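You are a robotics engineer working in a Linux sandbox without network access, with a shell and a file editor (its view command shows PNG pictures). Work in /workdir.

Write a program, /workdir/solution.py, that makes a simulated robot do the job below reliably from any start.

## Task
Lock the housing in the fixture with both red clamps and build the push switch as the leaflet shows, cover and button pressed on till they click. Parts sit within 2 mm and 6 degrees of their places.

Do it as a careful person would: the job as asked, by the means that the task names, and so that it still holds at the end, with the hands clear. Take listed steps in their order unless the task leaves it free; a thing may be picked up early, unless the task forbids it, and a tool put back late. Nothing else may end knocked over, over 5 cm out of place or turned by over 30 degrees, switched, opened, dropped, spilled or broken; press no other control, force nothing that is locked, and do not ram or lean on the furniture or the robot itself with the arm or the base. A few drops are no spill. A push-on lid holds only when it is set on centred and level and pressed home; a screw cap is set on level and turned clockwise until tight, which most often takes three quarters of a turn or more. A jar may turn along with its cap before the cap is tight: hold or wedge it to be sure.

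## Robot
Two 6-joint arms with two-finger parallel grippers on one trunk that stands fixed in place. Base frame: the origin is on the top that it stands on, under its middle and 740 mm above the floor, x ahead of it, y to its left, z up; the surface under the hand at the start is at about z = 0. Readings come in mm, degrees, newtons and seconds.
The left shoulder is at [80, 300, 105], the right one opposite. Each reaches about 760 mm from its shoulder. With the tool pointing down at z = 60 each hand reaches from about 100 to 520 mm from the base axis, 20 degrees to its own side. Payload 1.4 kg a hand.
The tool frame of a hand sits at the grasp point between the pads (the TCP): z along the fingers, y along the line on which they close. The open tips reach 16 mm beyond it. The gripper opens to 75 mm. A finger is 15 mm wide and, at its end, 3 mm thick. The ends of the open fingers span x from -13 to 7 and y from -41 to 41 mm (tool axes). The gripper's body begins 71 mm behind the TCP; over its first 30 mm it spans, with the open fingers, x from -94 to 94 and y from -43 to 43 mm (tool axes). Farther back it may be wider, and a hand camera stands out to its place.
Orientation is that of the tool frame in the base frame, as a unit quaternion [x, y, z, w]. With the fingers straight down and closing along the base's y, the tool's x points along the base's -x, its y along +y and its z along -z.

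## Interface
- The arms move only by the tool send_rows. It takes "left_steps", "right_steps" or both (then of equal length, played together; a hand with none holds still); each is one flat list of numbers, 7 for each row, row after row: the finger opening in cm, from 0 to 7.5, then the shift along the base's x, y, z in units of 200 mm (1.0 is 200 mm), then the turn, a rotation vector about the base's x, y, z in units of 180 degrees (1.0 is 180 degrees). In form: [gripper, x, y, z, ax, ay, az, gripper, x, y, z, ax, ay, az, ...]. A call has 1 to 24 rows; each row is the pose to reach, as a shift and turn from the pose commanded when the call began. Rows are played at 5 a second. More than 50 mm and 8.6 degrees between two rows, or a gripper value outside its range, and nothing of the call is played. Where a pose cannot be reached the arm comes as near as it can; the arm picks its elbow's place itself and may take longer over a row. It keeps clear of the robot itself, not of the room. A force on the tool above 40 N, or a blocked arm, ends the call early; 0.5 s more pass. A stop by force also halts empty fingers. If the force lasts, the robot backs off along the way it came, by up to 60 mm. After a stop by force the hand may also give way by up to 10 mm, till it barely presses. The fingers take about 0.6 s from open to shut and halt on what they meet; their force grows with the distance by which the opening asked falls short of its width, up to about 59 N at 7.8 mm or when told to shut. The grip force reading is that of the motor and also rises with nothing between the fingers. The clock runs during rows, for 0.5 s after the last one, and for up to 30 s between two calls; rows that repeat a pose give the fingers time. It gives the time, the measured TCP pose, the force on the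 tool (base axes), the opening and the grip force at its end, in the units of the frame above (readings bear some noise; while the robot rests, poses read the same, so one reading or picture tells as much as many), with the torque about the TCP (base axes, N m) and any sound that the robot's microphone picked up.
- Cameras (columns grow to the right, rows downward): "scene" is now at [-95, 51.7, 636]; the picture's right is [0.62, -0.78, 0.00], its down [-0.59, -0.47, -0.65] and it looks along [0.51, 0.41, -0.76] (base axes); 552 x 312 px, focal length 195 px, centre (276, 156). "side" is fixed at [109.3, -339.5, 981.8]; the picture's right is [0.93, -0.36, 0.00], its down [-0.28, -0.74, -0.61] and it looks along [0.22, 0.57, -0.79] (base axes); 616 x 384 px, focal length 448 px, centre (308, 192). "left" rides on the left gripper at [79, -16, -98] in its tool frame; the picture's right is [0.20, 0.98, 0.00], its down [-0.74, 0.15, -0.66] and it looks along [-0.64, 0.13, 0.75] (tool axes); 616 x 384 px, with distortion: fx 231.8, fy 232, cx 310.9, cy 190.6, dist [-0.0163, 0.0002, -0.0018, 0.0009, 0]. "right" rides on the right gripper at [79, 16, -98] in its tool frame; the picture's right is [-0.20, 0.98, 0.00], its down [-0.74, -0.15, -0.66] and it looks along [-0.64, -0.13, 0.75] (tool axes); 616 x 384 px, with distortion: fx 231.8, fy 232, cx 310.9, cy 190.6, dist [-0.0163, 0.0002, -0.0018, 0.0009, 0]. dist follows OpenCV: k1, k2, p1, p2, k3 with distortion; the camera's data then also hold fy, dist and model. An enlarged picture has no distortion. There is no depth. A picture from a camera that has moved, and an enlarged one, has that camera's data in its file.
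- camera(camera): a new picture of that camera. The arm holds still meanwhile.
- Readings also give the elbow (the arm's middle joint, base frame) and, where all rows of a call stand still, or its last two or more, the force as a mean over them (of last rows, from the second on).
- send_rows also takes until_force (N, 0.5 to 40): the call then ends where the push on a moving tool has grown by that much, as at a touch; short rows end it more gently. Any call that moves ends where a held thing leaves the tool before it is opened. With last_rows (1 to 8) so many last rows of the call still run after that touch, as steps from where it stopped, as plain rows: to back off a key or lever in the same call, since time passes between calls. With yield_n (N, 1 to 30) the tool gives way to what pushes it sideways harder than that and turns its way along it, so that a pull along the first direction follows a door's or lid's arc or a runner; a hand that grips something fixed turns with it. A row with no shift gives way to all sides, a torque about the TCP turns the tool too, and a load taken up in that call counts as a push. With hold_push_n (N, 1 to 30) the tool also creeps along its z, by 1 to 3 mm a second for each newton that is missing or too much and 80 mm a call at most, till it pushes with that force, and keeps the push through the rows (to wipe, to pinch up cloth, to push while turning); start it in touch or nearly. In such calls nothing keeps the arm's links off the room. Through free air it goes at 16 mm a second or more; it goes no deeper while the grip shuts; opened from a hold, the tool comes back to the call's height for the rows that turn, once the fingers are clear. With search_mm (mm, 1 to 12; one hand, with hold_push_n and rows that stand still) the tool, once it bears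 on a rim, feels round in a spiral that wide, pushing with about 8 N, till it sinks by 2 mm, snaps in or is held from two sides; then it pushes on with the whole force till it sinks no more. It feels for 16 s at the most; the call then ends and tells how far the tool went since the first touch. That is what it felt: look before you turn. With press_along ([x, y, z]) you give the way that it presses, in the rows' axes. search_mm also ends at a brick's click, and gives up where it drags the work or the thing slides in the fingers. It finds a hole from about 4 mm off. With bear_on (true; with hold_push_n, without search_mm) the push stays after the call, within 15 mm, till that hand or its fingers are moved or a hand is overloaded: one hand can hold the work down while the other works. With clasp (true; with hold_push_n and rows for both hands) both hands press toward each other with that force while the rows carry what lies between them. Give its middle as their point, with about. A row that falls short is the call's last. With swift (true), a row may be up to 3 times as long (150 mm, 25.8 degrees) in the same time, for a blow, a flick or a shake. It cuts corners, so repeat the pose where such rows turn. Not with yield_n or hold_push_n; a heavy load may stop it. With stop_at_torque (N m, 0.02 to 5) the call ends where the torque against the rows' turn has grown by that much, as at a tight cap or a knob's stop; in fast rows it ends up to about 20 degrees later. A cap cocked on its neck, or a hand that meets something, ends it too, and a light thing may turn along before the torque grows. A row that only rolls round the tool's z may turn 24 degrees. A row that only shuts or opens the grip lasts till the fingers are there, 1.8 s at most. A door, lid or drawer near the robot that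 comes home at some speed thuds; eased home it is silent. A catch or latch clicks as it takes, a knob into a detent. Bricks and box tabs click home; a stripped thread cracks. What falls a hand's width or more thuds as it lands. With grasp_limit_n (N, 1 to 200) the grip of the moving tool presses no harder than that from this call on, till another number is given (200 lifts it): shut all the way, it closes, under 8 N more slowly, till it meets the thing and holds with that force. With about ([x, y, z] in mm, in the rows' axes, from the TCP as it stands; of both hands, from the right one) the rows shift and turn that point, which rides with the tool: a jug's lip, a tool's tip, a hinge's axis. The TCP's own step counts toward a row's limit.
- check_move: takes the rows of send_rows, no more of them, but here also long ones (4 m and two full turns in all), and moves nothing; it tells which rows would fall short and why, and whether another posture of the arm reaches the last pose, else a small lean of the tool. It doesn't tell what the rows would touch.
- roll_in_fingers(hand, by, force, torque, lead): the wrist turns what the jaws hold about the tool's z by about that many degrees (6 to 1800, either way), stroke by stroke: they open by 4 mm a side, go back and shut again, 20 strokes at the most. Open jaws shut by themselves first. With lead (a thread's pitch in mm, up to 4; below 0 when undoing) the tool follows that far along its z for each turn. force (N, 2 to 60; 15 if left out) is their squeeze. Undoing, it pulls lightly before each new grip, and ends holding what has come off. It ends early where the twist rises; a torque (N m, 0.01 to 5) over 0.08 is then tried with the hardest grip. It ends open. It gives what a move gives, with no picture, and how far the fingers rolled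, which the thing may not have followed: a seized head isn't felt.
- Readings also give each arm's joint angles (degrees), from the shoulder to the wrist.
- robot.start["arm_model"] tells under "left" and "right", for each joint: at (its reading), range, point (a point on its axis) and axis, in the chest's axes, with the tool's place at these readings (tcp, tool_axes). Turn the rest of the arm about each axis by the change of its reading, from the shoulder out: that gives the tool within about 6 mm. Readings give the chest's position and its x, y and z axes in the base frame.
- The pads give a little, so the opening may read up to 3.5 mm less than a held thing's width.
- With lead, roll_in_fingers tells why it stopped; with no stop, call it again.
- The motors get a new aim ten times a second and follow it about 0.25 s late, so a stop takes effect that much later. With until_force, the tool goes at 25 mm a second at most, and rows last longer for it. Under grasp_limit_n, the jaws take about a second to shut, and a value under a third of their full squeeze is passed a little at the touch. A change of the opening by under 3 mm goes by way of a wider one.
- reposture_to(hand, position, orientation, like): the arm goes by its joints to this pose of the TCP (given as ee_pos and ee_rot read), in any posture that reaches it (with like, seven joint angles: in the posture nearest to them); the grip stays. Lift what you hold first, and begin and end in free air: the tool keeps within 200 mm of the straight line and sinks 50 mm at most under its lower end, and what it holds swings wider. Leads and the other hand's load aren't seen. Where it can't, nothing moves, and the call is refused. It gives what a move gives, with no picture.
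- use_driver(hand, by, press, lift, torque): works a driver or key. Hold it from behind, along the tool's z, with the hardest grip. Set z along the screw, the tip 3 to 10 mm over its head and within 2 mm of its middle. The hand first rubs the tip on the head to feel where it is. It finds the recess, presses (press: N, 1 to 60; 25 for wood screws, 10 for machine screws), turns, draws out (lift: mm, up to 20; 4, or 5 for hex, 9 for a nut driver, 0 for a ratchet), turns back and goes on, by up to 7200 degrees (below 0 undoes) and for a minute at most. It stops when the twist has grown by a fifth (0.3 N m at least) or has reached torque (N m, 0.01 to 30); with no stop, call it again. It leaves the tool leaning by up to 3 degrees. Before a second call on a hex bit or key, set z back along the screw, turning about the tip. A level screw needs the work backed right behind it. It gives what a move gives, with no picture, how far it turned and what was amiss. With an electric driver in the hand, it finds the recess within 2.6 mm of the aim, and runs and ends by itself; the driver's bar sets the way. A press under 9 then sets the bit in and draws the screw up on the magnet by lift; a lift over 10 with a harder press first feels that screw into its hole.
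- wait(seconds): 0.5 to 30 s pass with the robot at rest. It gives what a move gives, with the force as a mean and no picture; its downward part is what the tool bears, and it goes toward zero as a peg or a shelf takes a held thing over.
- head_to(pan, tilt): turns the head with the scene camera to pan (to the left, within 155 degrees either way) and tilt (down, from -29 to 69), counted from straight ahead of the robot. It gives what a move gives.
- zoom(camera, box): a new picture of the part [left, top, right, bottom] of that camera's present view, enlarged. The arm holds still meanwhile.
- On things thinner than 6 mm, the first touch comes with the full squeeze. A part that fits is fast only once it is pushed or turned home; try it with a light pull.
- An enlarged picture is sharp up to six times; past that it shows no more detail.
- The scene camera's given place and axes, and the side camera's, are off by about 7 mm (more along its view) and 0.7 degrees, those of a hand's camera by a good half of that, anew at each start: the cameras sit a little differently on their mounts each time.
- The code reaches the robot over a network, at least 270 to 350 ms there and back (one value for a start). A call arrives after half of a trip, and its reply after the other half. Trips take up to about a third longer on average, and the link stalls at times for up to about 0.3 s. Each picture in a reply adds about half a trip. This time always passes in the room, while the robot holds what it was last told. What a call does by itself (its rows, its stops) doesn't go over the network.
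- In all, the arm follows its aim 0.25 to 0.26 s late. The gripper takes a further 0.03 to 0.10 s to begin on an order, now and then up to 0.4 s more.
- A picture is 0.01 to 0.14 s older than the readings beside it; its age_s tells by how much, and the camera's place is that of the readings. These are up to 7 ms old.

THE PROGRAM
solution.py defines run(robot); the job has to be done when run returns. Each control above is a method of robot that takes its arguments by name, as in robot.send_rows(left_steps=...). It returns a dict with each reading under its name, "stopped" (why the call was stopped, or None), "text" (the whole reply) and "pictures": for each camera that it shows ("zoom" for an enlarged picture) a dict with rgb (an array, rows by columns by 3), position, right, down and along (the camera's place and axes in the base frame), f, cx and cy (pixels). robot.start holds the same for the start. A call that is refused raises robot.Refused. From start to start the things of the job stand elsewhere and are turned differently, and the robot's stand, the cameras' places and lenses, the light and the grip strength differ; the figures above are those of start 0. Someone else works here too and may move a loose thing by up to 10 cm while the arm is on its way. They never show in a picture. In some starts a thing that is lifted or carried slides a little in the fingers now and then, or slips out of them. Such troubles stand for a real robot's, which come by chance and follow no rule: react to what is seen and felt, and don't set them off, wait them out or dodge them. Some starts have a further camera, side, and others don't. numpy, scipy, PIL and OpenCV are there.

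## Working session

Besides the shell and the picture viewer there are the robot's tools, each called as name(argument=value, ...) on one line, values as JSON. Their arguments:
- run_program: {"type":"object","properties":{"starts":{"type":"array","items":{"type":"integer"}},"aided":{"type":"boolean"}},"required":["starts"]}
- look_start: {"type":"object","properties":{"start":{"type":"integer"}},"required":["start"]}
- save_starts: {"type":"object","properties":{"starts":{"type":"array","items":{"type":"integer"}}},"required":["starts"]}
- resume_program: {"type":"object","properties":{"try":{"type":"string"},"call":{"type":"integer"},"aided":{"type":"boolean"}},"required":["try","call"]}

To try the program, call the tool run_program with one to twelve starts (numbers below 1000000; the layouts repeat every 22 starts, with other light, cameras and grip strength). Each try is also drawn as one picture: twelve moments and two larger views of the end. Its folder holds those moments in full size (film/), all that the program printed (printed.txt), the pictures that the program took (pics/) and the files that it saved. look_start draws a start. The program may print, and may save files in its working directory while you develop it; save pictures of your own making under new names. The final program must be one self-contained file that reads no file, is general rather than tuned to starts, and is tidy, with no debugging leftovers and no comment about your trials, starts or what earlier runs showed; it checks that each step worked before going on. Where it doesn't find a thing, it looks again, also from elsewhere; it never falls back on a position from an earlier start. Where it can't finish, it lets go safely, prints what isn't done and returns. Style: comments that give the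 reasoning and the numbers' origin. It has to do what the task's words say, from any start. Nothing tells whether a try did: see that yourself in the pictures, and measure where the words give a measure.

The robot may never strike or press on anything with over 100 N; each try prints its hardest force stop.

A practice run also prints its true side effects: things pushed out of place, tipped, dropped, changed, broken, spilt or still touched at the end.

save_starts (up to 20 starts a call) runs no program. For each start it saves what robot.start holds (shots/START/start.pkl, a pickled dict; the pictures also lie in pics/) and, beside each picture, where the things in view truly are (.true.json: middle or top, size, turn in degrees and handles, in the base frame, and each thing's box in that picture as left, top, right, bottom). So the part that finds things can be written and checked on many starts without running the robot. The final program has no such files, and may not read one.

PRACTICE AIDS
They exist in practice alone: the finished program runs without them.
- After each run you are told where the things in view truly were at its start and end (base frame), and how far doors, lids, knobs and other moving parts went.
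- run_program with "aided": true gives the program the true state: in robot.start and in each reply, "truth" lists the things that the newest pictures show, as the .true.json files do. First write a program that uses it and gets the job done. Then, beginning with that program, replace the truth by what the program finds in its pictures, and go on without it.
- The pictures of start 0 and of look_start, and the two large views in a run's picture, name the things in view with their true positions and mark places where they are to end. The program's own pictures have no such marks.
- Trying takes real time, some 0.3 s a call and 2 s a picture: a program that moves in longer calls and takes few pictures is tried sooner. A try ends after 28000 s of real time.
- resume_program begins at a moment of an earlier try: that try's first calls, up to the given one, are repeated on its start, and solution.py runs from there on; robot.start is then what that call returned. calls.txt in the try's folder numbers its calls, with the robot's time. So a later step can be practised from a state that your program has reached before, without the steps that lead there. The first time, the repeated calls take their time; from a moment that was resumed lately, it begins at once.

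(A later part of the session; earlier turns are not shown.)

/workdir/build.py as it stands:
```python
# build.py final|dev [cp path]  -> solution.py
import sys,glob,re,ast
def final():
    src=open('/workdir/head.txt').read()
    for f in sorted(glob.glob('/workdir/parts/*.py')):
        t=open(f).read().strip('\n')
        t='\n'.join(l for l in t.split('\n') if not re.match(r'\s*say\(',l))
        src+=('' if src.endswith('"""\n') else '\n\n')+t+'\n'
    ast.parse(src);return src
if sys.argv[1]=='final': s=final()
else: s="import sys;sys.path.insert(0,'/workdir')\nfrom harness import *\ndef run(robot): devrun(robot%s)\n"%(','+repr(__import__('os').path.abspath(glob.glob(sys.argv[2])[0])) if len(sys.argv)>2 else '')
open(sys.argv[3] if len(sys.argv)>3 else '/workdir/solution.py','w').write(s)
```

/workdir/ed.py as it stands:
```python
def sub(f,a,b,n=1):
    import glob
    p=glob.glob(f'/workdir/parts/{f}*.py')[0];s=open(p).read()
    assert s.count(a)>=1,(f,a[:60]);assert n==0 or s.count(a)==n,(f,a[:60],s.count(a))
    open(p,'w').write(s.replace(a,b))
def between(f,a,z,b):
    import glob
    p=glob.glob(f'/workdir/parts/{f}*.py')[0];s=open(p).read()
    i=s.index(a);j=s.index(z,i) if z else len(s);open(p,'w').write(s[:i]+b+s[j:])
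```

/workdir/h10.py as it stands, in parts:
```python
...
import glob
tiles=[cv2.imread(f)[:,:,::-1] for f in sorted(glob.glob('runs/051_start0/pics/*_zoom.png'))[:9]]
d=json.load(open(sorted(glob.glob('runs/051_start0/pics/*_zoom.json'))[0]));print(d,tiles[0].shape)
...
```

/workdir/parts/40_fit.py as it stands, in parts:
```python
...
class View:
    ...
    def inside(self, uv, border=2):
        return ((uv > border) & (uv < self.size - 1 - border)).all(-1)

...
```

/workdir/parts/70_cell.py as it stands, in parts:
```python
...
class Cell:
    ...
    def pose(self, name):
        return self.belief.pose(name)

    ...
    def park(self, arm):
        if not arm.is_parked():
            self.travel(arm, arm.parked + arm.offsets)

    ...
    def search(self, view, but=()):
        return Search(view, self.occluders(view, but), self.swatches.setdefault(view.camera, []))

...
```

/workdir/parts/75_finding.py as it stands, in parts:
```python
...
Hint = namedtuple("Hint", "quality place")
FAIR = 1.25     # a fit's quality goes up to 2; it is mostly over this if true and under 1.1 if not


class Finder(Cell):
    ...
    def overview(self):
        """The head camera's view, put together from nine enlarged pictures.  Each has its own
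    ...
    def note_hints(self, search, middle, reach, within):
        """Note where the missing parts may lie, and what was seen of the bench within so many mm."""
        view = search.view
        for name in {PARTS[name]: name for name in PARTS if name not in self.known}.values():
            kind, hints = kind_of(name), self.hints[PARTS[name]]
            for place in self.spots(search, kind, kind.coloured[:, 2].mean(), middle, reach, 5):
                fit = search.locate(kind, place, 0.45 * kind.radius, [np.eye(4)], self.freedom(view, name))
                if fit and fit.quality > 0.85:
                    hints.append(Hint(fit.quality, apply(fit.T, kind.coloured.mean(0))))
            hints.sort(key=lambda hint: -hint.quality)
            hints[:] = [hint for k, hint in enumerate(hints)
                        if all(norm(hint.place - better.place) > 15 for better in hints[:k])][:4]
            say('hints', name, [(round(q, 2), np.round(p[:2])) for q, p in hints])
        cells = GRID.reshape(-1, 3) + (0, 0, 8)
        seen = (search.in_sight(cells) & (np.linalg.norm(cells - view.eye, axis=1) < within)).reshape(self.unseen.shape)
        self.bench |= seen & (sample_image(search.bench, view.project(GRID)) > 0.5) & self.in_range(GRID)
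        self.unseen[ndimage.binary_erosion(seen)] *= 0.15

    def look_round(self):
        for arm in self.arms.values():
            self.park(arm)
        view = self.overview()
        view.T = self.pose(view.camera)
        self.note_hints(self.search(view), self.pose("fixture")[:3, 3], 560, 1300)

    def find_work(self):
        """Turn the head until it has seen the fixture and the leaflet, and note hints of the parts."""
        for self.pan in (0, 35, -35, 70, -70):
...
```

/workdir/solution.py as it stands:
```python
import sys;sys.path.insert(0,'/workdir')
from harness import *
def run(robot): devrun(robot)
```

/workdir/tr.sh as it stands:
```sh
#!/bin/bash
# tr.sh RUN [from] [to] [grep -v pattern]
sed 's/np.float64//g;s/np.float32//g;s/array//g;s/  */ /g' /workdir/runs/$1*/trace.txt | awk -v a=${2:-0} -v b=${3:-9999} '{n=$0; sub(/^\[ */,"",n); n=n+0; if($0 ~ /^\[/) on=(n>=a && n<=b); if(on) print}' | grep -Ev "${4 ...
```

```bash
cd /workdir && python3 - <<'EOF'
from ed import *
sub('75','''    def look_round(self):
        for arm in self.arms.values():
            self.park(arm)
        view = self.overview()
        view.T = self.pose(view.camera)
        self.note_hints(self.search(view), self.pose("fixture")[:3, 3], 560, 1300)
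''','''    def look_round(self):
        """Look from the head once more.  What it has missed it may miss again, so this rules out no place for good."""
        for arm in self.arms.values():
            self.park(arm)
        view, least = self.overview(), np.minimum(self.unseen, OVERLOOKED)
        view.T = self.pose(view.camera)
        self.note_hints(self.search(view), self.pose("fixture")[:3, 3], 560, 1300)
        self.unseen = np.maximum(self.unseen, least)
''')
sub('75',"self.unseen[ndimage.binary_erosion(seen)] *= 0.15","self.unseen[ndimage.binary_erosion(seen)] *= OVERLOOKED")
sub('75',"FAIR = 1.25     # a fit's quality goes up to 2; it is mostly over this if true and under 1.1 if not\n","FAIR = 1.25         # a fit's quality goes up to 2; it is mostly over this if true and under 1.1 if not\nOVERLOOKED = 0.15   # the chance that a part in plain view is missed\n")
EOF
W=220 ./tr.sh 053_start116 0 999 " fit | route | settle |hints|inspect|plates| top |entry|down|seen|closed|FIND" | head -90; W=220 ./tr.sh 053_start121 0 999 " fit | settle |hints|inspect|plates| top |entry|down|seen|closed|FIND" | grep -B6 -A8 SETBACK
```

```text
[ 30] RSS 378
[ 52] FOUND housing (466.6 557.0 -0.0 | -0.0 -0.0 77.2)
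[ 57] FOUND contact unit (361.3 150.7 -0.0 | 0.0 0.0 22.6)
[ 57] explore [ 40. 460. 0.] 0.7698440467620793
[ 61] FOUND orange terminal (114.9 362.9 -0.0 | -0.0 0.0 -139.5)
[ 61] ADVANCE housing clock 114.4
[ 61] choice housing 1.7 ('left', '(-2.0 0.0 23.7 | 0.0 170.0 0.0)', '(0.0 0.0 0.0 | 0.0 0.0 0.0)', (75.0))
[ 75] ADVANCE housing clock 137.7
[ 75] deliver housing 0.7947127561304353 inf False
[ 89] seat housing (-0.2 0.2 -0.1 | 0.7 -1.1 0.0)
[ 89] ADVANCE left clamp clock 165.0
[ 97] TEXT send_rows None heard: click
[ 98] turned (-81.2 -0.3 -0.8 | -0.1 -0.4 90.4) [7.9, -0.6, -0.1] ['heard: click']
[102] clamp left clamp 89.51766920743889
[102] ADVANCE right clamp clock 190.1
[109] TEXT send_rows None heard: click
[110] turned (83.4 -0.7 0.2 | -0.3 -0.5 -90.5) [1.9, -0.5, -2.1] ['heard: click']
[114] clamp right clamp 90.139796892208
[114] ADVANCE contact unit clock 215.4
[114] choice contact unit 2.1 ('left', '(2.0 -0.0 32.2 | -0.0 -170.0 -0.0)', '(0.0 0.0 0.0 | 0.0 0.0 0.0)', (48.0))
[124] ADVANCE contact unit clock 234.1
[124] deliver contact unit 1.7297206357023882 inf False
[147] seat contact unit (0.2 0.4 1.0 | -0.2 -0.2 -0.1)
[147] ADVANCE orange terminal clock 272.5
[147] choice orange terminal 42.5 ('left', '(-5.7 -0.0 29.3 | 173.9 -0.0 46.6)', '(-0.4 -0.8 0.0 | -4.4 1.3 -16.3)', (46.0))
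[147] stroke orange terminal -3.901105366594887 ('left', '(119.7 342.9 37.9 | -95.3 -129.2 56.6)', ([ 25., -2., 49., -7., -9., -101.]), ([ 18.23, 103.4 , 0. ]), ([20.37, 18.44, 26.13]))
[148] SETBACK the left arm would come too near to the robot's body 
[149] ADVANCE orange terminal clock 285.8
[149] choice orange terminal 42.5 ('left', '(-5.7 -0.0 29.3 | 173.9 -0.0 46.6)', '(-0.4 -0.8 0.0 | -4.4 1.3 -16.3)', (46.0))
[149] stroke orange terminal -3.5487218882232 ('left', '(117.7 343.7 38.7 | 96.6 -101.4 -3.9)', ([ 48., 7., 46., -14., 5., 41.]), ([ 18.23, 103.4 , 0. ]), ([21.29, 16.49, 26.93]))
[150] SETBACK the left arm would come too near to the robot's body 
[151] ADVANCE orange terminal clock 291.7
[151] choice orange terminal 42.7 ('left', '(-5.7 -0.0 29.3 | 173.9 -0.0 46.6)', '(-0.4 -0.8 0.0 | -4.4 1.3 -16.3)', (46.0))
[151] stroke orange terminal -2.1349030970378227 ('left', '(121.7 347.4 39.4 | -16.8 -154.4 27.7)', ([ 27., -1., 48., -16., -5., -41.]), ([ 18.23, 103.4 , 0. ]), ([13.64, 15.93, 26.06]))
[152] SETBACK the left arm would come too near to the robot's body 
[153] ADVANCE orange terminal clock 297.9
[153] choice orange terminal 42.7 ('left', '(-5.7 -0.0 29.3 | 173.9 -0.0 46.6)', '(-0.4 -0.8 0.0 | -4.4 1.3 -16.3)', (46.0))
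[153] stroke orange terminal -1.5521380766508202 ('left', '(130.1 343.5 37.2 | 119.9 -75.5 -19.5)', ([ 46., 4., 46., -11., 7., 72.]), ([ 18.23, 103.4 , 0. ]), ([11.97, 24.11, 25.46]))
[154] SETBACK the left arm would come too near to the robot's body 
[155] ADVANCE orange terminal clock 303.9
[155] choice orange terminal 42.7 ('left', '(-5.7 -0.0 29.3 | 173.9 -0.0 46.6)', '(-0.4 -0.8 0.0 | -4.4 1.3 -16.3)', (46.0))
[155] stroke orange terminal -1.2067409766590167 ('left', '(121.7 350.8 38.2 | -60.5 -148.2 36.3)', ([ 24., -6., 49., -14., -6., -70.]), ([ 18.23, 103.4 , 0. ]), ([11.42, 13.27, 24.91]))
[156] SETBACK the left arm would come too near to the robot's body 
[157] ADVANCE orange terminal clock 309.9
[157] choice orange terminal 42.7 ('left', '(-5.7 -0.0 29.3 | 173.9 -0.0 46.6)', '(-0.4 -0.8 0.0 | -4.4 1.3 -16.3)', (46.0))
[157] stroke orange terminal -1.0795565302170278 ('left', '(123.4 344.4 39.6 | 83.4 -124.7 1.3)', ([ 43., -1., 48., -18., 3., 26.]), ([ 18.23, 103.4 , 0. ]), ([14.34, 19.27, 26.3 ]))
[165] raked (10.8 1.0 1.3 | -1.1 5.0 0.9) 3.5 (124.1 345.3 39.6 | 83.5 -124.6 1.2) (124.1 345.3 39.6 | 83.5 -124.6 1.2)
[166] ADVANCE orange terminal clock 334.3
[168] FOUND orange terminal (125.0 452.7 0.0 | 0.0 0.0 -127.3)
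[168] ADVANCE orange terminal clock 336.7
[168] choice orange terminal 1.0 ('left', '(-0.0 -0.0 31.4 | 127.3 -127.3 -0.0)', '(0.0 0.0 0.0 | 0.0 0.0 0.0)', (42.0))
[175] ADVANCE orange terminal clock 349.7
[175] deliver orange terminal 1.0574230127583044 inf False
[189] seat orange terminal (0.3 -0.0 -0.5 | -0.4 0.3 0.2)
[189] ADVANCE green terminal clock 376.4
[189] choice green terminal 6.1 ('right', '(-0.0 -3.9 32.5 | -116.4 -116.4 -20.5)', '(0.0 0.0 0.0 | 0.0 0.0 0.0)', (42.0))
[212] ADVANCE green terminal clock 427.3
[212] deliver green terminal 4.525538359930902 inf False
[235] seat green terminal (-0.4 0.0 0.4 | -0.4 0.2 -0.2)
[235] ADVANCE first cord grip clock 466.6
[235] choice first cord grip 1.2 ('left', '(0.0 -0.0 30.9 | 127.3 127.3 0.0)', '(0.0 0.0 0.0 | 0.0 0.0 0.0)', (42.0))
[248] ADVANCE first cord grip clock 493.8
[248] deliver first cord grip 1.136572808979938 inf False
[258] seat first cord grip (0.1 -0.0 -0.0 | 0.3 0.0 180.0)
[258] ADVANCE second cord grip clock 512.2
[258] choice second cord grip 1.9 ('left', '(-0.0 -2.0 31.7 | -122.0 122.0 10.7)', '(0.0 0.0 0.0 | 0.0 0.0 0.0)', (42.0))
[267] ADVANCE second cord grip clock 529.6
[267] deliver second cord grip 1.598494846586444 inf False
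[311] seat second cord grip (-0.4 -0.1 -0.1 | -0.0 -0.2 -0.3)
[311] ADVANCE lamp clock 603.9
[311] choice lamp 1.1 ('left', '(0.0 0.0 35.4 | 127.3 -127.3 -0.0)', '(0.0 0.0 0.0 | 0.0 0.0 0.0)', (32.0))
[321] ADVANCE lamp clock 622.4
[321] deliver lamp 0.8419175026731137 inf False
[348] seat lamp (-0.2 -0.1 -0.9 | -0.3 0.0 0.0)
[348] ADVANCE cover clock 669.0
[348] choice cover 1.0 ('left', '(0.0 0.0 21.4 | 180.0 -0.0 0.0)', '(0.0 0.0 0.0 | 0.0 0.0 0.0)', (75.0))
[359] TEXT send_rows stopped in row 7 (left hand): the held thing left the tool; the commanded pose is now the measured one stopped in row 7 (left hand): the held thing left the tool; the commanded pose is now the measur
[359] SETBACK the left arm reports: stopped in row 7 (left hand): the held thing left the tool; the commanded pose is now the measured one 
[361] ADVANCE cover clock 695.2
[364] FOUND cover (148.4 84.8 -0.0 | -0.0 0.0 27.8)
[364] ADVANCE cover clock 698.1
[364] choice cover 1.3 ('left', '(-2.0 0.0 22.2 | 0.0 170.0 0.0)', '(0.0 0.0 0.0 | 0.0 0.0 0.0)', (75.0))
[373] ADVANCE cover clock 716.0
[373] deliver cover 0.8050272048214182 inf False
[374] TEXT send_rows stopped in row 16 (left hand): the held thing left the tool; the commanded pose is now the measured one heard: thud | stopped in row 16 (left hand): the held thing left the tool; the commanded pose i
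[374] SETBACK the left arm reports: stopped in row 16 (left hand): the held thing left the tool; the commanded pose is now the measured one 
[375] ADVANCE cover clock 725.6
[381] FOUND cover (130.3 19.7 0.0 | -0.0 0.0 14.3)
[381] ADVANCE cover clock 736.7
[381] choice cover 3.9 ('left', '(0.0 0.0 21.4 | 0.0 180.0 0.0)', '(0.0 0.0 0.0 | 0.0 0.0 0.0)', (75.0))
[360] route left [-10. 17. -8. -10. 1. 56.] 3 0.2s
[386] TEXT send_rows None heard: snap
[390] seat cover (0.2 -0.1 -0.1 | 0.6 -0.1 -0.1)
[390] ADVANCE button clock 714.2
[390] choice button 1.3 ('left', '(-1.0 1.7 20.2 | 85.6 148.2 -7.5)', '(0.0 0.0 0.0 | 0.0 0.0 0.0)', (44.0))
[390] route left [-68. 41. -23. -28. 3. 15.] None 6.4s
[390] SETBACK no free way for the left arm 
[391] ADVANCE button clock 724.5
[391] choice button 1.3 ('left', '(1.0 1.7 20.2 | 151.1 87.3 -13.2)', '(0.0 0.0 0.0 | 0.0 0.0 0.0)', (44.0))
[391] route left [-69. 41. -23. -25. -7. -43.] 2 0.2s
[409] ADVANCE button clock 755.7
[409] deliver button 0.6096826288005649 inf False
[409] route left [-16. 11. -5. -17. -2. -13.] 2 0.4s
[426] TEXT send_rows None heard: snap
[426] push 6 (0.7 -7.5 119.6 | -136.5 105.9 15.3) 12.8 ['heard: snap']
```

```bash
cd /workdir && python3 build.py final && python3 -c "import solution" && awk 'length>130' solution.py; cp solution.py safe_054.py
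```

```text
(no output)
```

run_program(starts=[132,139,140,142,144])

```text
start 132: the program ran to its end; ended at 685 s after 391 calls; force stops 0; side effects: none; picture: runs/054_start132/film.png
truly, at the start (base frame, mm): long switch housing middle [477.0, 576.0, 11.0], turned 173.0 degrees; orange mains terminal middle [598.0, 337.0, 13.0], turned 164.0 degrees; green load terminal middle [214.0, -23.0, 13.0], turned -57.0 degrees; contact unit middle [488.0, 197.0, 20.0], turned -150.0 degrees; cord grip middle [415.0, 125.0, 12.0], turned 173.0 degrees; cord grip middle [215.0, 177.0, 12.0], turned -44.0 degrees; pilot lamp middle [683.0, 332.0, 16.0], turned 21.0 degrees; switch cover middle [207.0, 296.0, 10.0], turned -114.0 degrees; button cap middle [203.0, 67.0, 8.0], turned 105.0 degrees; left swing clamp middle [442.0, 270.0, 83.0], turned to 0.0 degrees (shut 90.0, open 0.0); right swing clamp middle [324.0, 152.0, 83.0], turned to 0.0 degrees (shut 90.0, open 0.0); leaflet middle [538.0, -27.0, 133.0], turned -136.0 degrees
truly, at the end (base frame, mm): long switch housing middle [386.0, 209.0, 73.0], turned -135.0 degrees; orange mains terminal middle [406.0, 238.0, 82.0], turned -135.0 degrees; green load terminal middle [358.0, 190.0, 82.0], turned -135.0 degrees; contact unit middle [381.0, 213.0, 89.0], turned -135.0 degrees; cord grip middle [374.0, 172.0, 81.0], turned 45.0 degrees; pilot lamp middle [398.0, 197.0, 85.0], turned -25.0 degrees; switch cover middle [386.0, 209.0, 89.0], turned -135.0 degrees; button cap middle [381.0, 213.0, 109.0], turned 157.0 degrees; right swing clamp middle [329.0, 152.0, 83.0], turned to 90.0 degrees (shut 90.0, open 0.0); left swing clamp middle [442.0, 265.0, 83.0], turned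 to 90.0 degrees (shut 90.0, open 0.0); leaflet middle [538.0, -27.0, 133.0], turned -136.0 degrees
truly, parts that move: left swing clamp turns from 90 (shut) to 0 (open) degrees: 0 at the start, 0 to 90 on the way, 90 at the end; right swing clamp turns from 90 (shut) to 0 (open) degrees: 0 at the start, 0 to 90 on the way, 90 at the end
the switch is built and clamped

start 139: the program ran to its end; ended at 828 s after 429 calls; force stops 0; side effects: none; picture: runs/054_start139/film.png
truly, at the start (base frame, mm): long switch housing middle [701.0, 231.0, 11.0], turned -84.0 degrees; orange mains terminal middle [619.0, 459.0, 13.0], turned 115.0 degrees; green load terminal middle [281.0, 231.0, 13.0], turned 133.0 degrees; contact unit middle [451.0, 342.0, 20.0], turned -34.0 degrees; cord grip middle [133.0, -28.0, 12.0], turned 39.0 degrees; cord grip middle [87.0, -154.0, 12.0], turned -118.0 degrees; switch cover middle [111.0, 138.0, 10.0], turned -143.0 degrees; button cap middle [31.0, 181.0, 8.0], turned -120.0 degrees; left swing clamp middle [371.0, 199.0, 83.0], turned to 0.0 degrees (shut 90.0, open 0.0); leaflet middle [522.0, -12.0, 133.0], turned -150.0 degrees; right swing clamp middle [253.0, 82.0, 83.0], turned to 0.0 degrees (shut 90.0, open 0.0)
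truly, at the end (base frame, mm): long switch housing middle [315.0, 138.0, 73.0], turned -135.0 degrees; orange mains terminal middle [335.0, 167.0, 82.0], turned -135.0 degrees; green load terminal middle [287.0, 119.0, 82.0], turned -135.0 degrees; contact unit middle [311.0, 143.0, 89.0], turned -135.0 degrees; cord grip middle [303.0, 101.0, 81.0], turned 45.0 degrees; cord grip middle [352.0, 150.0, 81.0], turned -135.0 degrees; pilot lamp middle [328.0, 126.0, 85.0], turned 25.0 degrees; switch cover middle [315.0, 138.0, 89.0], turned -135.0 degrees; button cap middle [311.0, 143.0, 109.0], turned -112.0 degrees; left swing clamp middle [371.0, 194.0, 83.0], turned to 90.0 degrees (shut 90.0, open 0.0); right swing clamp middle [259.0, 82.0, 83.0], turned to 90.0 degrees (shut 90.0, open 0.0); leaflet middle [522.0, -12.0, 133.0], turned -150.0 degrees
truly, parts that move: left swing clamp turns from 90 (shut) to 0 (open) degrees: 0 at the start, 0 to 90 on the way, 90 at the end; right swing clamp turns from 90 (shut) to 0 (open) degrees: 0 at the start, 0 to 90 on the way, 90 at the end
setback: the left arm reports: out of reach
the switch is built and clamped

start 140: the program ran to its end; ended at 894 s after 458 calls; force stops 0; side effects: none; picture: runs/054_start140/film.png
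truly, at the start (base frame, mm): long switch housing middle [206.0, 488.0, 11.0], turned 30.0 degrees; orange mains terminal middle [401.0, 570.0, 13.0], turned -87.0 degrees; green load terminal middle [146.0, 52.0, 13.0], turned 20.0 degrees; contact unit middle [113.0, 372.0, 20.0], turned 135.0 degrees; cord grip middle [352.0, -226.0, 12.0], turned 84.0 degrees; cord grip middle [428.0, -163.0, 12.0], turned -58.0 degrees; pilot lamp middle [324.0, 356.0, 16.0], turned -137.0 degrees; switch cover middle [-15.0, 151.0, 10.0], turned -36.0 degrees; button cap middle [217.0, -97.0, 8.0], turned -14.0 degrees; left swing clamp middle [221.0, 303.0, 83.0], turned to 0.0 degrees (shut 90.0, open 0.0); leaflet middle [461.0, 259.0, 133.0], turned -94.0 degrees; right swing clamp middle [221.0, 137.0, 83.0], turned to 0.0 degrees (shut 90.0, open 0.0)
truly, at the end (base frame, mm): long switch housing middle [225.0, 220.0, 73.0], turned -90.0 degrees; orange mains terminal middle [218.0, 253.0, 82.0], turned -90.0 degrees; green load terminal middle [218.0, 185.0, 82.0], turned -90.0 degrees; contact unit middle [218.0, 220.0, 89.0], turned -90.0 degrees; cord grip middle [242.0, 186.0, 81.0], turned -90.0 degrees; cord grip middle [242.0, 253.0, 81.0], turned 90.0 degrees; pilot lamp middle [242.0, 219.0, 85.0], turned -109.0 degrees; switch cover middle [225.0, 220.0, 89.0], turned -90.0 degrees; button cap middle [218.0, 220.0, 109.0], turned 82.0 degrees; left swing clamp middle [225.0, 299.0, 83.0], turned to 90.0 degrees (shut 90.0, open 0.0); right swing clamp middle [225.0, 141.0, 83.0], turned to 90.0 degrees (shut 90.0, open 0.0); leaflet middle [461.0, 259.0, 133.0], turned -94.0 degrees
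truly, parts that move: left swing clamp turns from 90 (shut) to 0 (open) degrees: 0 at the start, 0 to 90 on the way, 90 at the end; right swing clamp turns from 90 (shut) to 0 (open) degrees: 0 at the start, 0 to 90 on the way, 90 at the end
setback: the left arm reports: out of reach
setback: the left arm reports: out of reach
the switch is built and clamped

start 142: the program ran to its end; ended at 924 s after 459 calls; force stops 0; side effects: none; picture: runs/054_start142/film.png
truly, at the start (base frame, mm): long switch housing middle [558.0, 455.0, 11.0], turned 94.0 degrees; orange mains terminal middle [812.0, 404.0, 13.0], turned 11.0 degrees; green load terminal middle [390.0, 60.0, 13.0], turned 74.0 degrees; contact unit middle [682.0, 376.0, 20.0], turned 84.0 degrees; cord grip middle [145.0, 61.0, 12.0], turned -1.0 degrees; switch cover middle [203.0, 242.0, 10.0], turned -52.0 degrees; button cap middle [192.0, -159.0, 8.0], turned 95.0 degrees; left swing clamp middle [442.0, 270.0, 83.0], turned to 0.0 degrees (shut 90.0, open 0.0); leaflet middle [580.0, -26.0, 133.0], turned -144.0 degrees; right swing clamp middle [324.0, 152.0, 83.0], turned to 0.0 degrees (shut 90.0, open 0.0)
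truly, at the end (base frame, mm): long switch housing middle [386.0, 209.0, 73.0], turned -135.0 degrees; orange mains terminal middle [404.0, 238.0, 82.0], turned -135.0 degrees; green load terminal middle [356.0, 190.0, 82.0], turned -135.0 degrees; contact unit middle [381.0, 214.0, 89.0], turned -135.0 degrees; cord grip middle [373.0, 173.0, 81.0], turned 45.0 degrees; pilot lamp middle [398.0, 197.0, 85.0], turned 157.0 degrees; switch cover middle [386.0, 209.0, 89.0], turned -135.0 degrees; button cap middle [381.0, 214.0, 109.0], turned -173.0 degrees; left swing clamp middle [442.0, 265.0, 83.0], turned to 90.0 degrees (shut 90.0, open 0.0); right swing clamp middle [329.0, 152.0, 83.0], turned to 90.0 degrees (shut 90.0, open 0.0)
truly, parts that move: left swing clamp turns from 90 (shut) to 0 (open) degrees: 0 at the start, 0 to 90 on the way, 90 at the end; right swing clamp turns from 90 (shut) to 0 (open) degrees: 0 at the start, 0 to 90 on the way, 90 at the end
the switch is built and clamped

start 144: the program ran to its end; ended at 703 s after 376 calls; force stops 0; side effects: none; picture: runs/054_start144/film.png
truly, at the start (base frame, mm): long switch housing middle [540.0, 441.0, 11.0], turned 23.0 degrees; orange mains terminal middle [667.0, 539.0, 13.0], turned -74.0 degrees; green load terminal middle [267.0, 228.0, 13.0], turned 111.0 degrees; contact unit middle [380.0, 353.0, 20.0], turned 11.0 degrees; cord grip middle [201.0, -113.0, 12.0], turned 143.0 degrees; cord grip middle [111.0, 147.0, 12.0], turned 140.0 degrees; pilot lamp middle [639.0, 260.0, 16.0], turned -21.0 degrees; switch cover middle [265.0, 12.0, 10.0], turned -77.0 degrees; button cap middle [90.0, 104.0, 8.0], turned -144.0 degrees; left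 swing clamp middle [442.0, 270.0, 83.0], turned to 0.0 degrees (shut 90.0, open 0.0); right swing clamp middle [324.0, 152.0, 83.0], turned to 0.0 degrees (shut 90.0, open 0.0); leaflet middle [560.0, -70.0, 133.0], turned -140.0 degrees
truly, at the end (base frame, mm): long switch housing middle [385.0, 208.0, 73.0], turned -135.0 degrees; orange mains terminal middle [404.0, 237.0, 82.0], turned -135.0 degrees; green load terminal middle [356.0, 189.0, 82.0], turned -135.0 degrees; contact unit middle [380.0, 213.0, 89.0], turned -135.0 degrees; cord grip middle [373.0, 172.0, 81.0], turned -135.0 degrees; cord grip middle [421.0, 220.0, 81.0], turned -135.0 degrees; pilot lamp middle [397.0, 196.0, 85.0], turned -114.0 degrees; switch cover middle [385.0, 208.0, 89.0], turned -135.0 degrees; button cap middle [380.0, 213.0, 109.0], turned -52.0 degrees; right swing clamp middle [329.0, 152.0, 83.0], turned to 90.0 degrees (shut 90.0, open 0.0); left swing clamp middle [442.0, 265.0, 83.0], turned to 90.0 degrees (shut 90.0, open 0.0); leaflet middle [560.0, -70.0, 133.0], turned -140.0 degrees
truly, parts that move: left swing clamp turns from 90 (shut) to 0 (open) degrees: 0 at the start, 0 to 90 on the way, 90 at the end; right swing clamp turns from 90 (shut) to 0 (open) degrees: 0 at the start, 0 to 90 on the way, 90 at the end
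the switch is built and clamped
```

```bash
cd /workdir && cat > inside.py <<'EOF'
# inside.py RUNPREFIX... -> v/a.png : last picture of the open housing and last picture of each run
import sys,glob,cv2,numpy as np
cols=[]
for run in [r for p in sys.argv[1:] for r in sorted(glob.glob(f'runs/{p}*'))]:
    F=sorted(glob.glob(run+'/pics/*_zoom.png'));best=None
    for f in F[::-1]:
        im=cv2.imread(f).astype(float)+8;b,g,r=im.transpose(2,0,1)
        green=((g>1.35*r)&(g>1.35*b)).sum();orange=((r>1.6*g)&(g>1.25*b)).sum()
        if green>2500 and orange>2500: best=f;break
    ims=[cv2.resize(cv2.imread(f),(462,288),interpolation=cv2.INTER_AREA) for f in (best,F[-1])]
    for im,f in zip(ims,(best,F[-1])): cv2.putText(im,run[9:]+' '+f.split('/')[-1][:3],(3,14),0,.5,(0,255,255))
    cols.append(np.hstack(ims))
if len(cols)%2: cols.append(0*cols[0])
cv2.imwrite('v/a.png',np.vstack([np.hstack(cols[k:k+2]) for k in range(0,len(cols),2)]))
EOF
python3 inside.py 054
```

```text
(no output)
```

View /workdir/v/a.png

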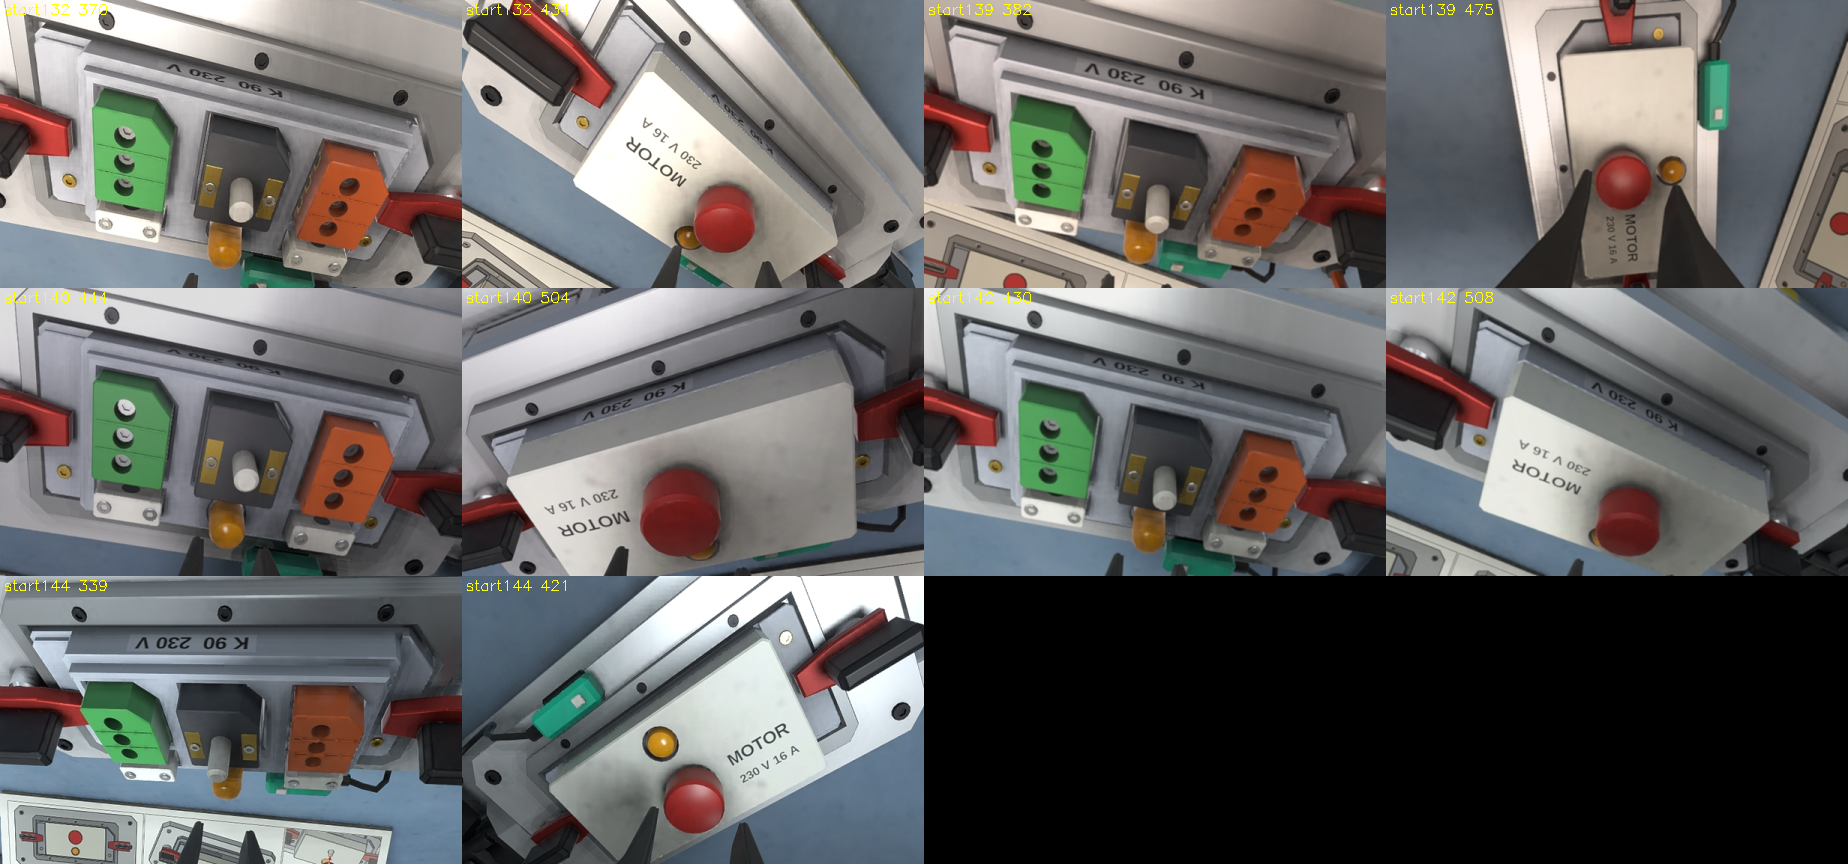

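```bash
cd /workdir; python3 build.py dev
```

```text
(no output)
```

run_program(starts=[145,148,149,151,153,133])

```text
start 145: the program ran to its end; ended at 998 s after 481 calls; force stops 0; side effects: none; picture: runs/055_start145/film.png
truly, at the start (base frame, mm): long switch housing middle [261.0, 273.0, 11.0], turned 79.0 degrees; orange mains terminal middle [632.0, 439.0, 13.0], turned 55.0 degrees; green load terminal middle [445.0, 64.0, 13.0], turned -176.0 degrees; contact unit middle [513.0, 465.0, 20.0], turned 78.0 degrees; cord grip middle [335.0, 57.0, 12.0], turned 49.0 degrees; cord grip middle [257.0, 42.0, 12.0], turned -114.0 degrees; pilot lamp middle [652.0, 258.0, 16.0], turned -75.0 degrees; switch cover middle [276.0, -102.0, 10.0], turned -123.0 degrees; button cap middle [229.0, 75.0, 8.0], turned 125.0 degrees; left swing clamp middle [442.0, 270.0, 83.0], turned to 0.0 degrees (shut 90.0, open 0.0); right swing clamp middle [324.0, 152.0, 83.0], turned to 0.0 degrees (shut 90.0, open 0.0); leaflet middle [582.0, -25.0, 133.0], turned -134.0 degrees
truly, at the end (base frame, mm): long switch housing middle [385.0, 208.0, 73.0], turned -135.0 degrees; orange mains terminal middle [404.0, 237.0, 82.0], turned -135.0 degrees; green load terminal middle [356.0, 189.0, 82.0], turned -135.0 degrees; contact unit middle [380.0, 213.0, 89.0], turned -135.0 degrees; cord grip middle [421.0, 220.0, 81.0], turned 45.0 degrees; cord grip middle [373.0, 172.0, 81.0], turned -135.0 degrees; pilot lamp middle [398.0, 196.0, 85.0], turned -118.0 degrees; switch cover middle [385.0, 208.0, 89.0], turned -135.0 degrees; button cap middle [380.0, 213.0, 109.0], turned 172.0 degrees; left swing clamp middle [442.0, 265.0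, 83.0], turned to 90.0 degrees (shut 90.0, open 0.0); right swing clamp middle [329.0, 152.0, 83.0], turned to 90.0 degrees (shut 90.0, open 0.0)
truly, parts that move: left swing clamp turns from 90 (shut) to 0 (open) degrees: 0 at the start, 0 to 90 on the way, 90 at the end; right swing clamp turns from 90 (shut) to 0 (open) degrees: 0 at the start, 0 to 90 on the way, 90 at the end
setback: something is in the left arm's way
setback: the orange terminal is not where it was
setback: something is in the left arm's way
setback: the orange terminal is not where it was
setback: something is in the left arm's way
the switch is built and clamped

start 148: the program ran to its end; ended at 1096 s after 452 calls; force stops 1, the hardest at 40 N; side effects: none; picture: runs/055_start148/film.png
truly, at the start (base frame, mm): long switch housing middle [331.0, 396.0, 11.0], turned 20.0 degrees; orange mains terminal middle [547.0, 194.0, 13.0], turned -17.0 degrees; green load terminal middle [381.0, 85.0, 15.0], turned -103.0 degrees; contact unit middle [518.0, 344.0, 20.0], turned -15.0 degrees; cord grip middle [211.0, 219.0, 12.0], turned -107.0 degrees; cord grip middle [193.0, 120.0, 12.0], turned 23.0 degrees; pilot lamp middle [460.0, 264.0, 16.0], turned 93.0 degrees; switch cover middle [153.0, -112.0, 10.0], turned -108.0 degrees; button cap middle [182.0, -236.0, 8.0], turned -148.0 degrees; left swing clamp middle [371.0, 199.0, 83.0], turned to 0.0 degrees (shut 90.0, open 0.0); leaflet middle [448.0, -127.0, 133.0], turned -103.0 degrees; right swing clamp middle [253.0, 82.0, 83.0], turned to 0.0 degrees (shut 90.0, open 0.0)
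truly, at the end (base frame, mm): long switch housing middle [315.0, 138.0, 73.0], turned -135.0 degrees; orange mains terminal middle [334.0, 167.0, 82.0], turned -135.0 degrees; green load terminal middle [286.0, 119.0, 82.0], turned -135.0 degrees; contact unit middle [310.0, 142.0, 89.0], turned -135.0 degrees; cord grip middle [303.0, 101.0, 81.0], turned -135.0 degrees; cord grip middle [352.0, 150.0, 81.0], turned -135.0 degrees; pilot lamp middle [450.0, 261.0, 6.0], turned 25.0 degrees; switch cover middle [153.0, -112.0, 10.0], turned -108.0 degrees; button cap middle [182.0, -236.0, 8.0], turned -148.0 degrees; left swing clamp middle [371.0, 194.0, 83.0], turned to 90.0 degrees (shut 90.0, open 0.0); right swing clamp middle [259.0, 82.0, 83.0], turned to 90.0 degrees (shut 90.0, open 0.0); leaflet middle [448.0, -127.0, 133.0], turned -103.0 degrees
truly, parts that move: left swing clamp turns from 90 (shut) to 0 (open) degrees: 0 at the start, 0 to 90 on the way, 90 at the end; right swing clamp turns from 90 (shut) to 0 (open) degrees: 0 at the start, 0 to 90 on the way, 90 at the end
setback: the left arm reports: stopped in row 8 (left hand): the held thing left the tool; the commanded pose is now the measured one
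setback: the lamp is not where it was
setback: the left arm reports: stopped in row 23 (left hand): the force on the tool passed its limit at 40 N (the readings are from after the stop); the commanded pose is now the measured one
setback: the lamp is not where it was
setback: the lamp is not where it was
setback: the lamp is not where it was
setback: the lamp is not where it was
setback: the lamp is not where it was
setback: the lamp is not where it was
setback: the lamp is not where it was
setback: the lamp is not where it was
setback: the lamp is not where it was
setback: the lamp is not where it was
not done: lamp, cover, button

start 149: the program ran to its end; ended at 798 s after 423 calls; force stops 0; side effects: none; picture: runs/055_start149/film.png
truly, at the start (base frame, mm): long switch housing middle [712.0, 473.0, 11.0], turned -25.0 degrees; orange mains terminal middle [613.0, 435.0, 13.0], turned 127.0 degrees; green load terminal middle [250.0, -7.0, 13.0], turned -51.0 degrees; contact unit middle [534.0, 190.0, 20.0], turned -47.0 degrees; cord grip middle [213.0, 25.0, 12.0], turned 113.0 degrees; cord grip middle [197.0, 144.0, 12.0], turned 162.0 degrees; pilot lamp middle [646.0, 275.0, 16.0], turned -15.0 degrees; switch cover middle [135.0, 64.0, 10.0], turned 39.0 degrees; button cap middle [135.0, 204.0, 8.0], turned -26.0 degrees; left swing clamp middle [442.0, 270.0, 83.0], turned to 0.0 degrees (shut 90.0, open 0.0); right swing clamp middle [324.0, 152.0, 83.0], turned to 0.0 degrees (shut 90.0, open 0.0); leaflet middle [566.0, 7.0, 133.0], turned -141.0 degrees
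truly, at the end (base frame, mm): long switch housing middle [386.0, 209.0, 73.0], turned -135.0 degrees; orange mains terminal middle [405.0, 238.0, 82.0], turned -135.0 degrees; green load terminal middle [357.0, 190.0, 82.0], turned -135.0 degrees; contact unit middle [381.0, 214.0, 89.0], turned -135.0 degrees; cord grip middle [374.0, 173.0, 81.0], turned -135.0 degrees; cord grip middle [422.0, 220.0, 81.0], turned -135.0 degrees; pilot lamp middle [398.0, 196.0, 85.0], turned -54.0 degrees; switch cover middle [386.0, 209.0, 89.0], turned -135.0 degrees; button cap middle [381.0, 214.0, 109.0], turned -157.0 degrees; left swing clamp middle [442.0, 265.0, 83.0], turned to 90.0 degrees (shut 90.0, open 0.0); right swing clamp middle [329.0, 152.0, 83.0], turned to 90.0 degrees (shut 90.0, open 0.0)
truly, parts that move: left swing clamp turns from 90 (shut) to 0 (open) degrees: 0 at the start, 0 to 90 on the way, 90 at the end; right swing clamp turns from 90 (shut) to 0 (open) degrees: 0 at the start, 0 to 90 on the way, 90 at the end
setback: a move is beyond the left arm's joints
the switch is built and clamped

start 151: the program ran to its end; ended at 751 s after 404 calls; force stops 0; side effects: none; picture: runs/055_start151/film.png
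truly, at the start (base frame, mm): long switch housing middle [602.0, 338.0, 11.0], turned -16.0 degrees; green load terminal middle [426.0, 86.0, 13.0], turned -75.0 degrees; cord grip middle [165.0, 2.0, 12.0], turned -2.0 degrees; cord grip middle [202.0, 244.0, 12.0], turned -103.0 degrees; pilot lamp middle [349.0, 328.0, 16.0], turned 150.0 degrees; switch cover middle [229.0, 52.0, 10.0], turned 136.0 degrees; button cap middle [100.0, -13.0, 8.0], turned -170.0 degrees; left swing clamp middle [442.0, 270.0, 83.0], turned to 0.0 degrees (shut 90.0, open 0.0); right swing clamp middle [324.0, 152.0, 83.0], turned to 0.0 degrees (shut 90.0, open 0.0); leaflet middle [602.0, -27.0, 133.0], turned -134.0 degrees
truly, at the end (base frame, mm): long switch housing middle [385.0, 208.0, 73.0], turned -135.0 degrees; orange mains terminal middle [404.0, 237.0, 82.0], turned -135.0 degrees; green load terminal middle [356.0, 189.0, 82.0], turned -135.0 degrees; contact unit middle [380.0, 213.0, 89.0], turned -135.0 degrees; cord grip middle [421.0, 220.0, 81.0], turned 45.0 degrees; cord grip middle [372.0, 172.0, 81.0], turned 45.0 degrees; pilot lamp middle [397.0, 196.0, 85.0], turned 113.0 degrees; switch cover middle [385.0, 208.0, 89.0], turned -135.0 degrees; button cap middle [380.0, 213.0, 109.0], turned -127.0 degrees; left swing clamp middle [442.0, 265.0, 83.0], turned to 90.0 degrees (shut 90.0, open 0.0); right swing clamp middle [329.0, 152.0, 83.0], turned to 90.0 degrees (shut 90.0, open 0.0)
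truly, parts that move: left swing clamp turns from 90 (shut) to 0 (open) degrees: 0 at the start, 0 to 90 on the way, 90 at the end; right swing clamp turns from 90 (shut) to 0 (open) degrees: 0 at the start, 0 to 90 on the way, 90 at the end
the switch is built and clamped

start 153: the program ran to its end; ended at 826 s after 431 calls; force stops 0; side effects: none; picture: runs/055_start153/film.png
truly, at the start (base frame, mm): long switch housing middle [265.0, -337.0, 11.0], turned -86.0 degrees; orange mains terminal middle [-11.0, -94.0, 13.0], turned -75.0 degrees; green load terminal middle [290.0, -33.0, 13.0], turned 147.0 degrees; contact unit middle [133.0, 119.0, 20.0], turned 149.0 degrees; cord grip middle [425.0, -326.0, 12.0], turned -113.0 degrees; cord grip middle [578.0, -489.0, 12.0], turned -96.0 degrees; pilot lamp middle [150.0, -17.0, 16.0], turned 141.0 degrees; switch cover middle [670.0, -380.0, 10.0], turned 62.0 degrees; button cap middle [504.0, -503.0, 8.0], turned 36.0 degrees; leaflet middle [550.0, -4.0, 133.0], turned -48.0 degrees; left swing clamp middle [225.0, -124.0, 83.0], turned to 0.0 degrees (shut 90.0, open 0.0); right swing clamp middle [343.0, -242.0, 83.0], turned to 0.0 degrees (shut 90.0, open 0.0)
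truly, at the end (base frame, mm): long switch housing middle [287.0, -181.0, 73.0], turned -45.0 degrees; orange mains terminal middle [258.0, -161.0, 82.0], turned -45.0 degrees; green load terminal middle [306.0, -210.0, 82.0], turned -45.0 degrees; contact unit middle [282.0, -186.0, 89.0], turned -45.0 degrees; cord grip middle [274.0, -145.0, 81.0], turned -45.0 degrees; cord grip middle [323.0, -193.0, 81.0], turned -45.0 degrees; pilot lamp middle [299.0, -168.0, 85.0], turned 95.0 degrees; switch cover middle [287.0, -181.0, 89.0], turned -45.0 degrees; button cap middle [282.0, -186.0, 109.0], turned 83.0 degrees; right swing clamp middle [343.0, -236.0, 83.0], turned to 90.0 degrees (shut 90.0, open 0.0); left swing clamp middle [230.0, -124.0, 83.0], turned to 89.9 degrees (shut 90.0, open 0.0)
truly, parts that move: left swing clamp turns from 90 (shut) to 0 (open) degrees: 0 at the start, 0 to 90 on the way, 89.9 at the end; right swing clamp turns from 90 (shut) to 0 (open) degrees: 0 at the start, 0 to 90 on the way, 90 at the end
setback: the right arm reports: stopped in row 8 (right hand): the held thing left the tool; the commanded pose is now the measured one
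the switch is built and clamped

start 133: the program ran to its end; ended at 650 s after 328 calls; force stops 0; side effects: none; picture: runs/055_start133/film.png
truly, at the start (base frame, mm): long switch housing middle [637.0, 475.0, 11.0], turned -94.0 degrees; orange mains terminal middle [592.0, 257.0, 13.0], turned 140.0 degrees; green load terminal middle [138.0, 244.0, 13.0], turned 112.0 degrees; contact unit middle [590.0, 338.0, 20.0], turned -142.0 degrees; cord grip middle [126.0, 33.0, 12.0], turned 142.0 degrees; cord grip middle [88.0, 141.0, 12.0], turned 165.0 degrees; pilot lamp middle [491.0, 246.0, 16.0], turned 105.0 degrees; switch cover middle [185.0, -47.0, 10.0], turned 39.0 degrees; button cap middle [361.0, 24.0, 8.0], turned 51.0 degrees; left swing clamp middle [371.0, 199.0, 83.0], turned to 0.0 degrees (shut 90.0, open 0.0); right swing clamp middle [253.0, 82.0, 83.0], turned to 0.0 degrees (shut 90.0, open 0.0); leaflet middle [491.0, -89.0, 133.0], turned -130.0 degrees
truly, at the end (base frame, mm): long switch housing middle [315.0, 138.0, 73.0], turned -135.0 degrees; orange mains terminal middle [334.0, 167.0, 82.0], turned -135.0 degrees; green load terminal middle [286.0, 119.0, 82.0], turned -135.0 degrees; contact unit middle [310.0, 143.0, 89.0], turned -135.0 degrees; cord grip middle [303.0, 102.0, 81.0], turned -135.0 degrees; cord grip middle [351.0, 150.0, 81.0], turned -135.0 degrees; pilot lamp middle [327.0, 126.0, 85.0], turned -22.0 degrees; switch cover middle [315.0, 138.0, 89.0], turned -135.0 degrees; button cap middle [310.0, 143.0, 109.0], turned 7.0 degrees; left swing clamp middle [371.0, 194.0, 83.0], turned to 90.0 degrees (shut 90.0, open 0.0); leaflet middle [491.0, -89.0, 133.0], turned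 -130.0 degrees; right swing clamp middle [259.0, 82.0, 83.0], turned to 90.0 degrees (shut 90.0, open 0.0)
truly, parts that move: left swing clamp turns from 90 (shut) to 0 (open) degrees: 0 at the start, 0 to 90 on the way, 90 at the end; right swing clamp turns from 90 (shut) to 0 (open) degrees: 0 at the start, 0 to 90 on the way, 90 at the end
the switch is built and clamped
```

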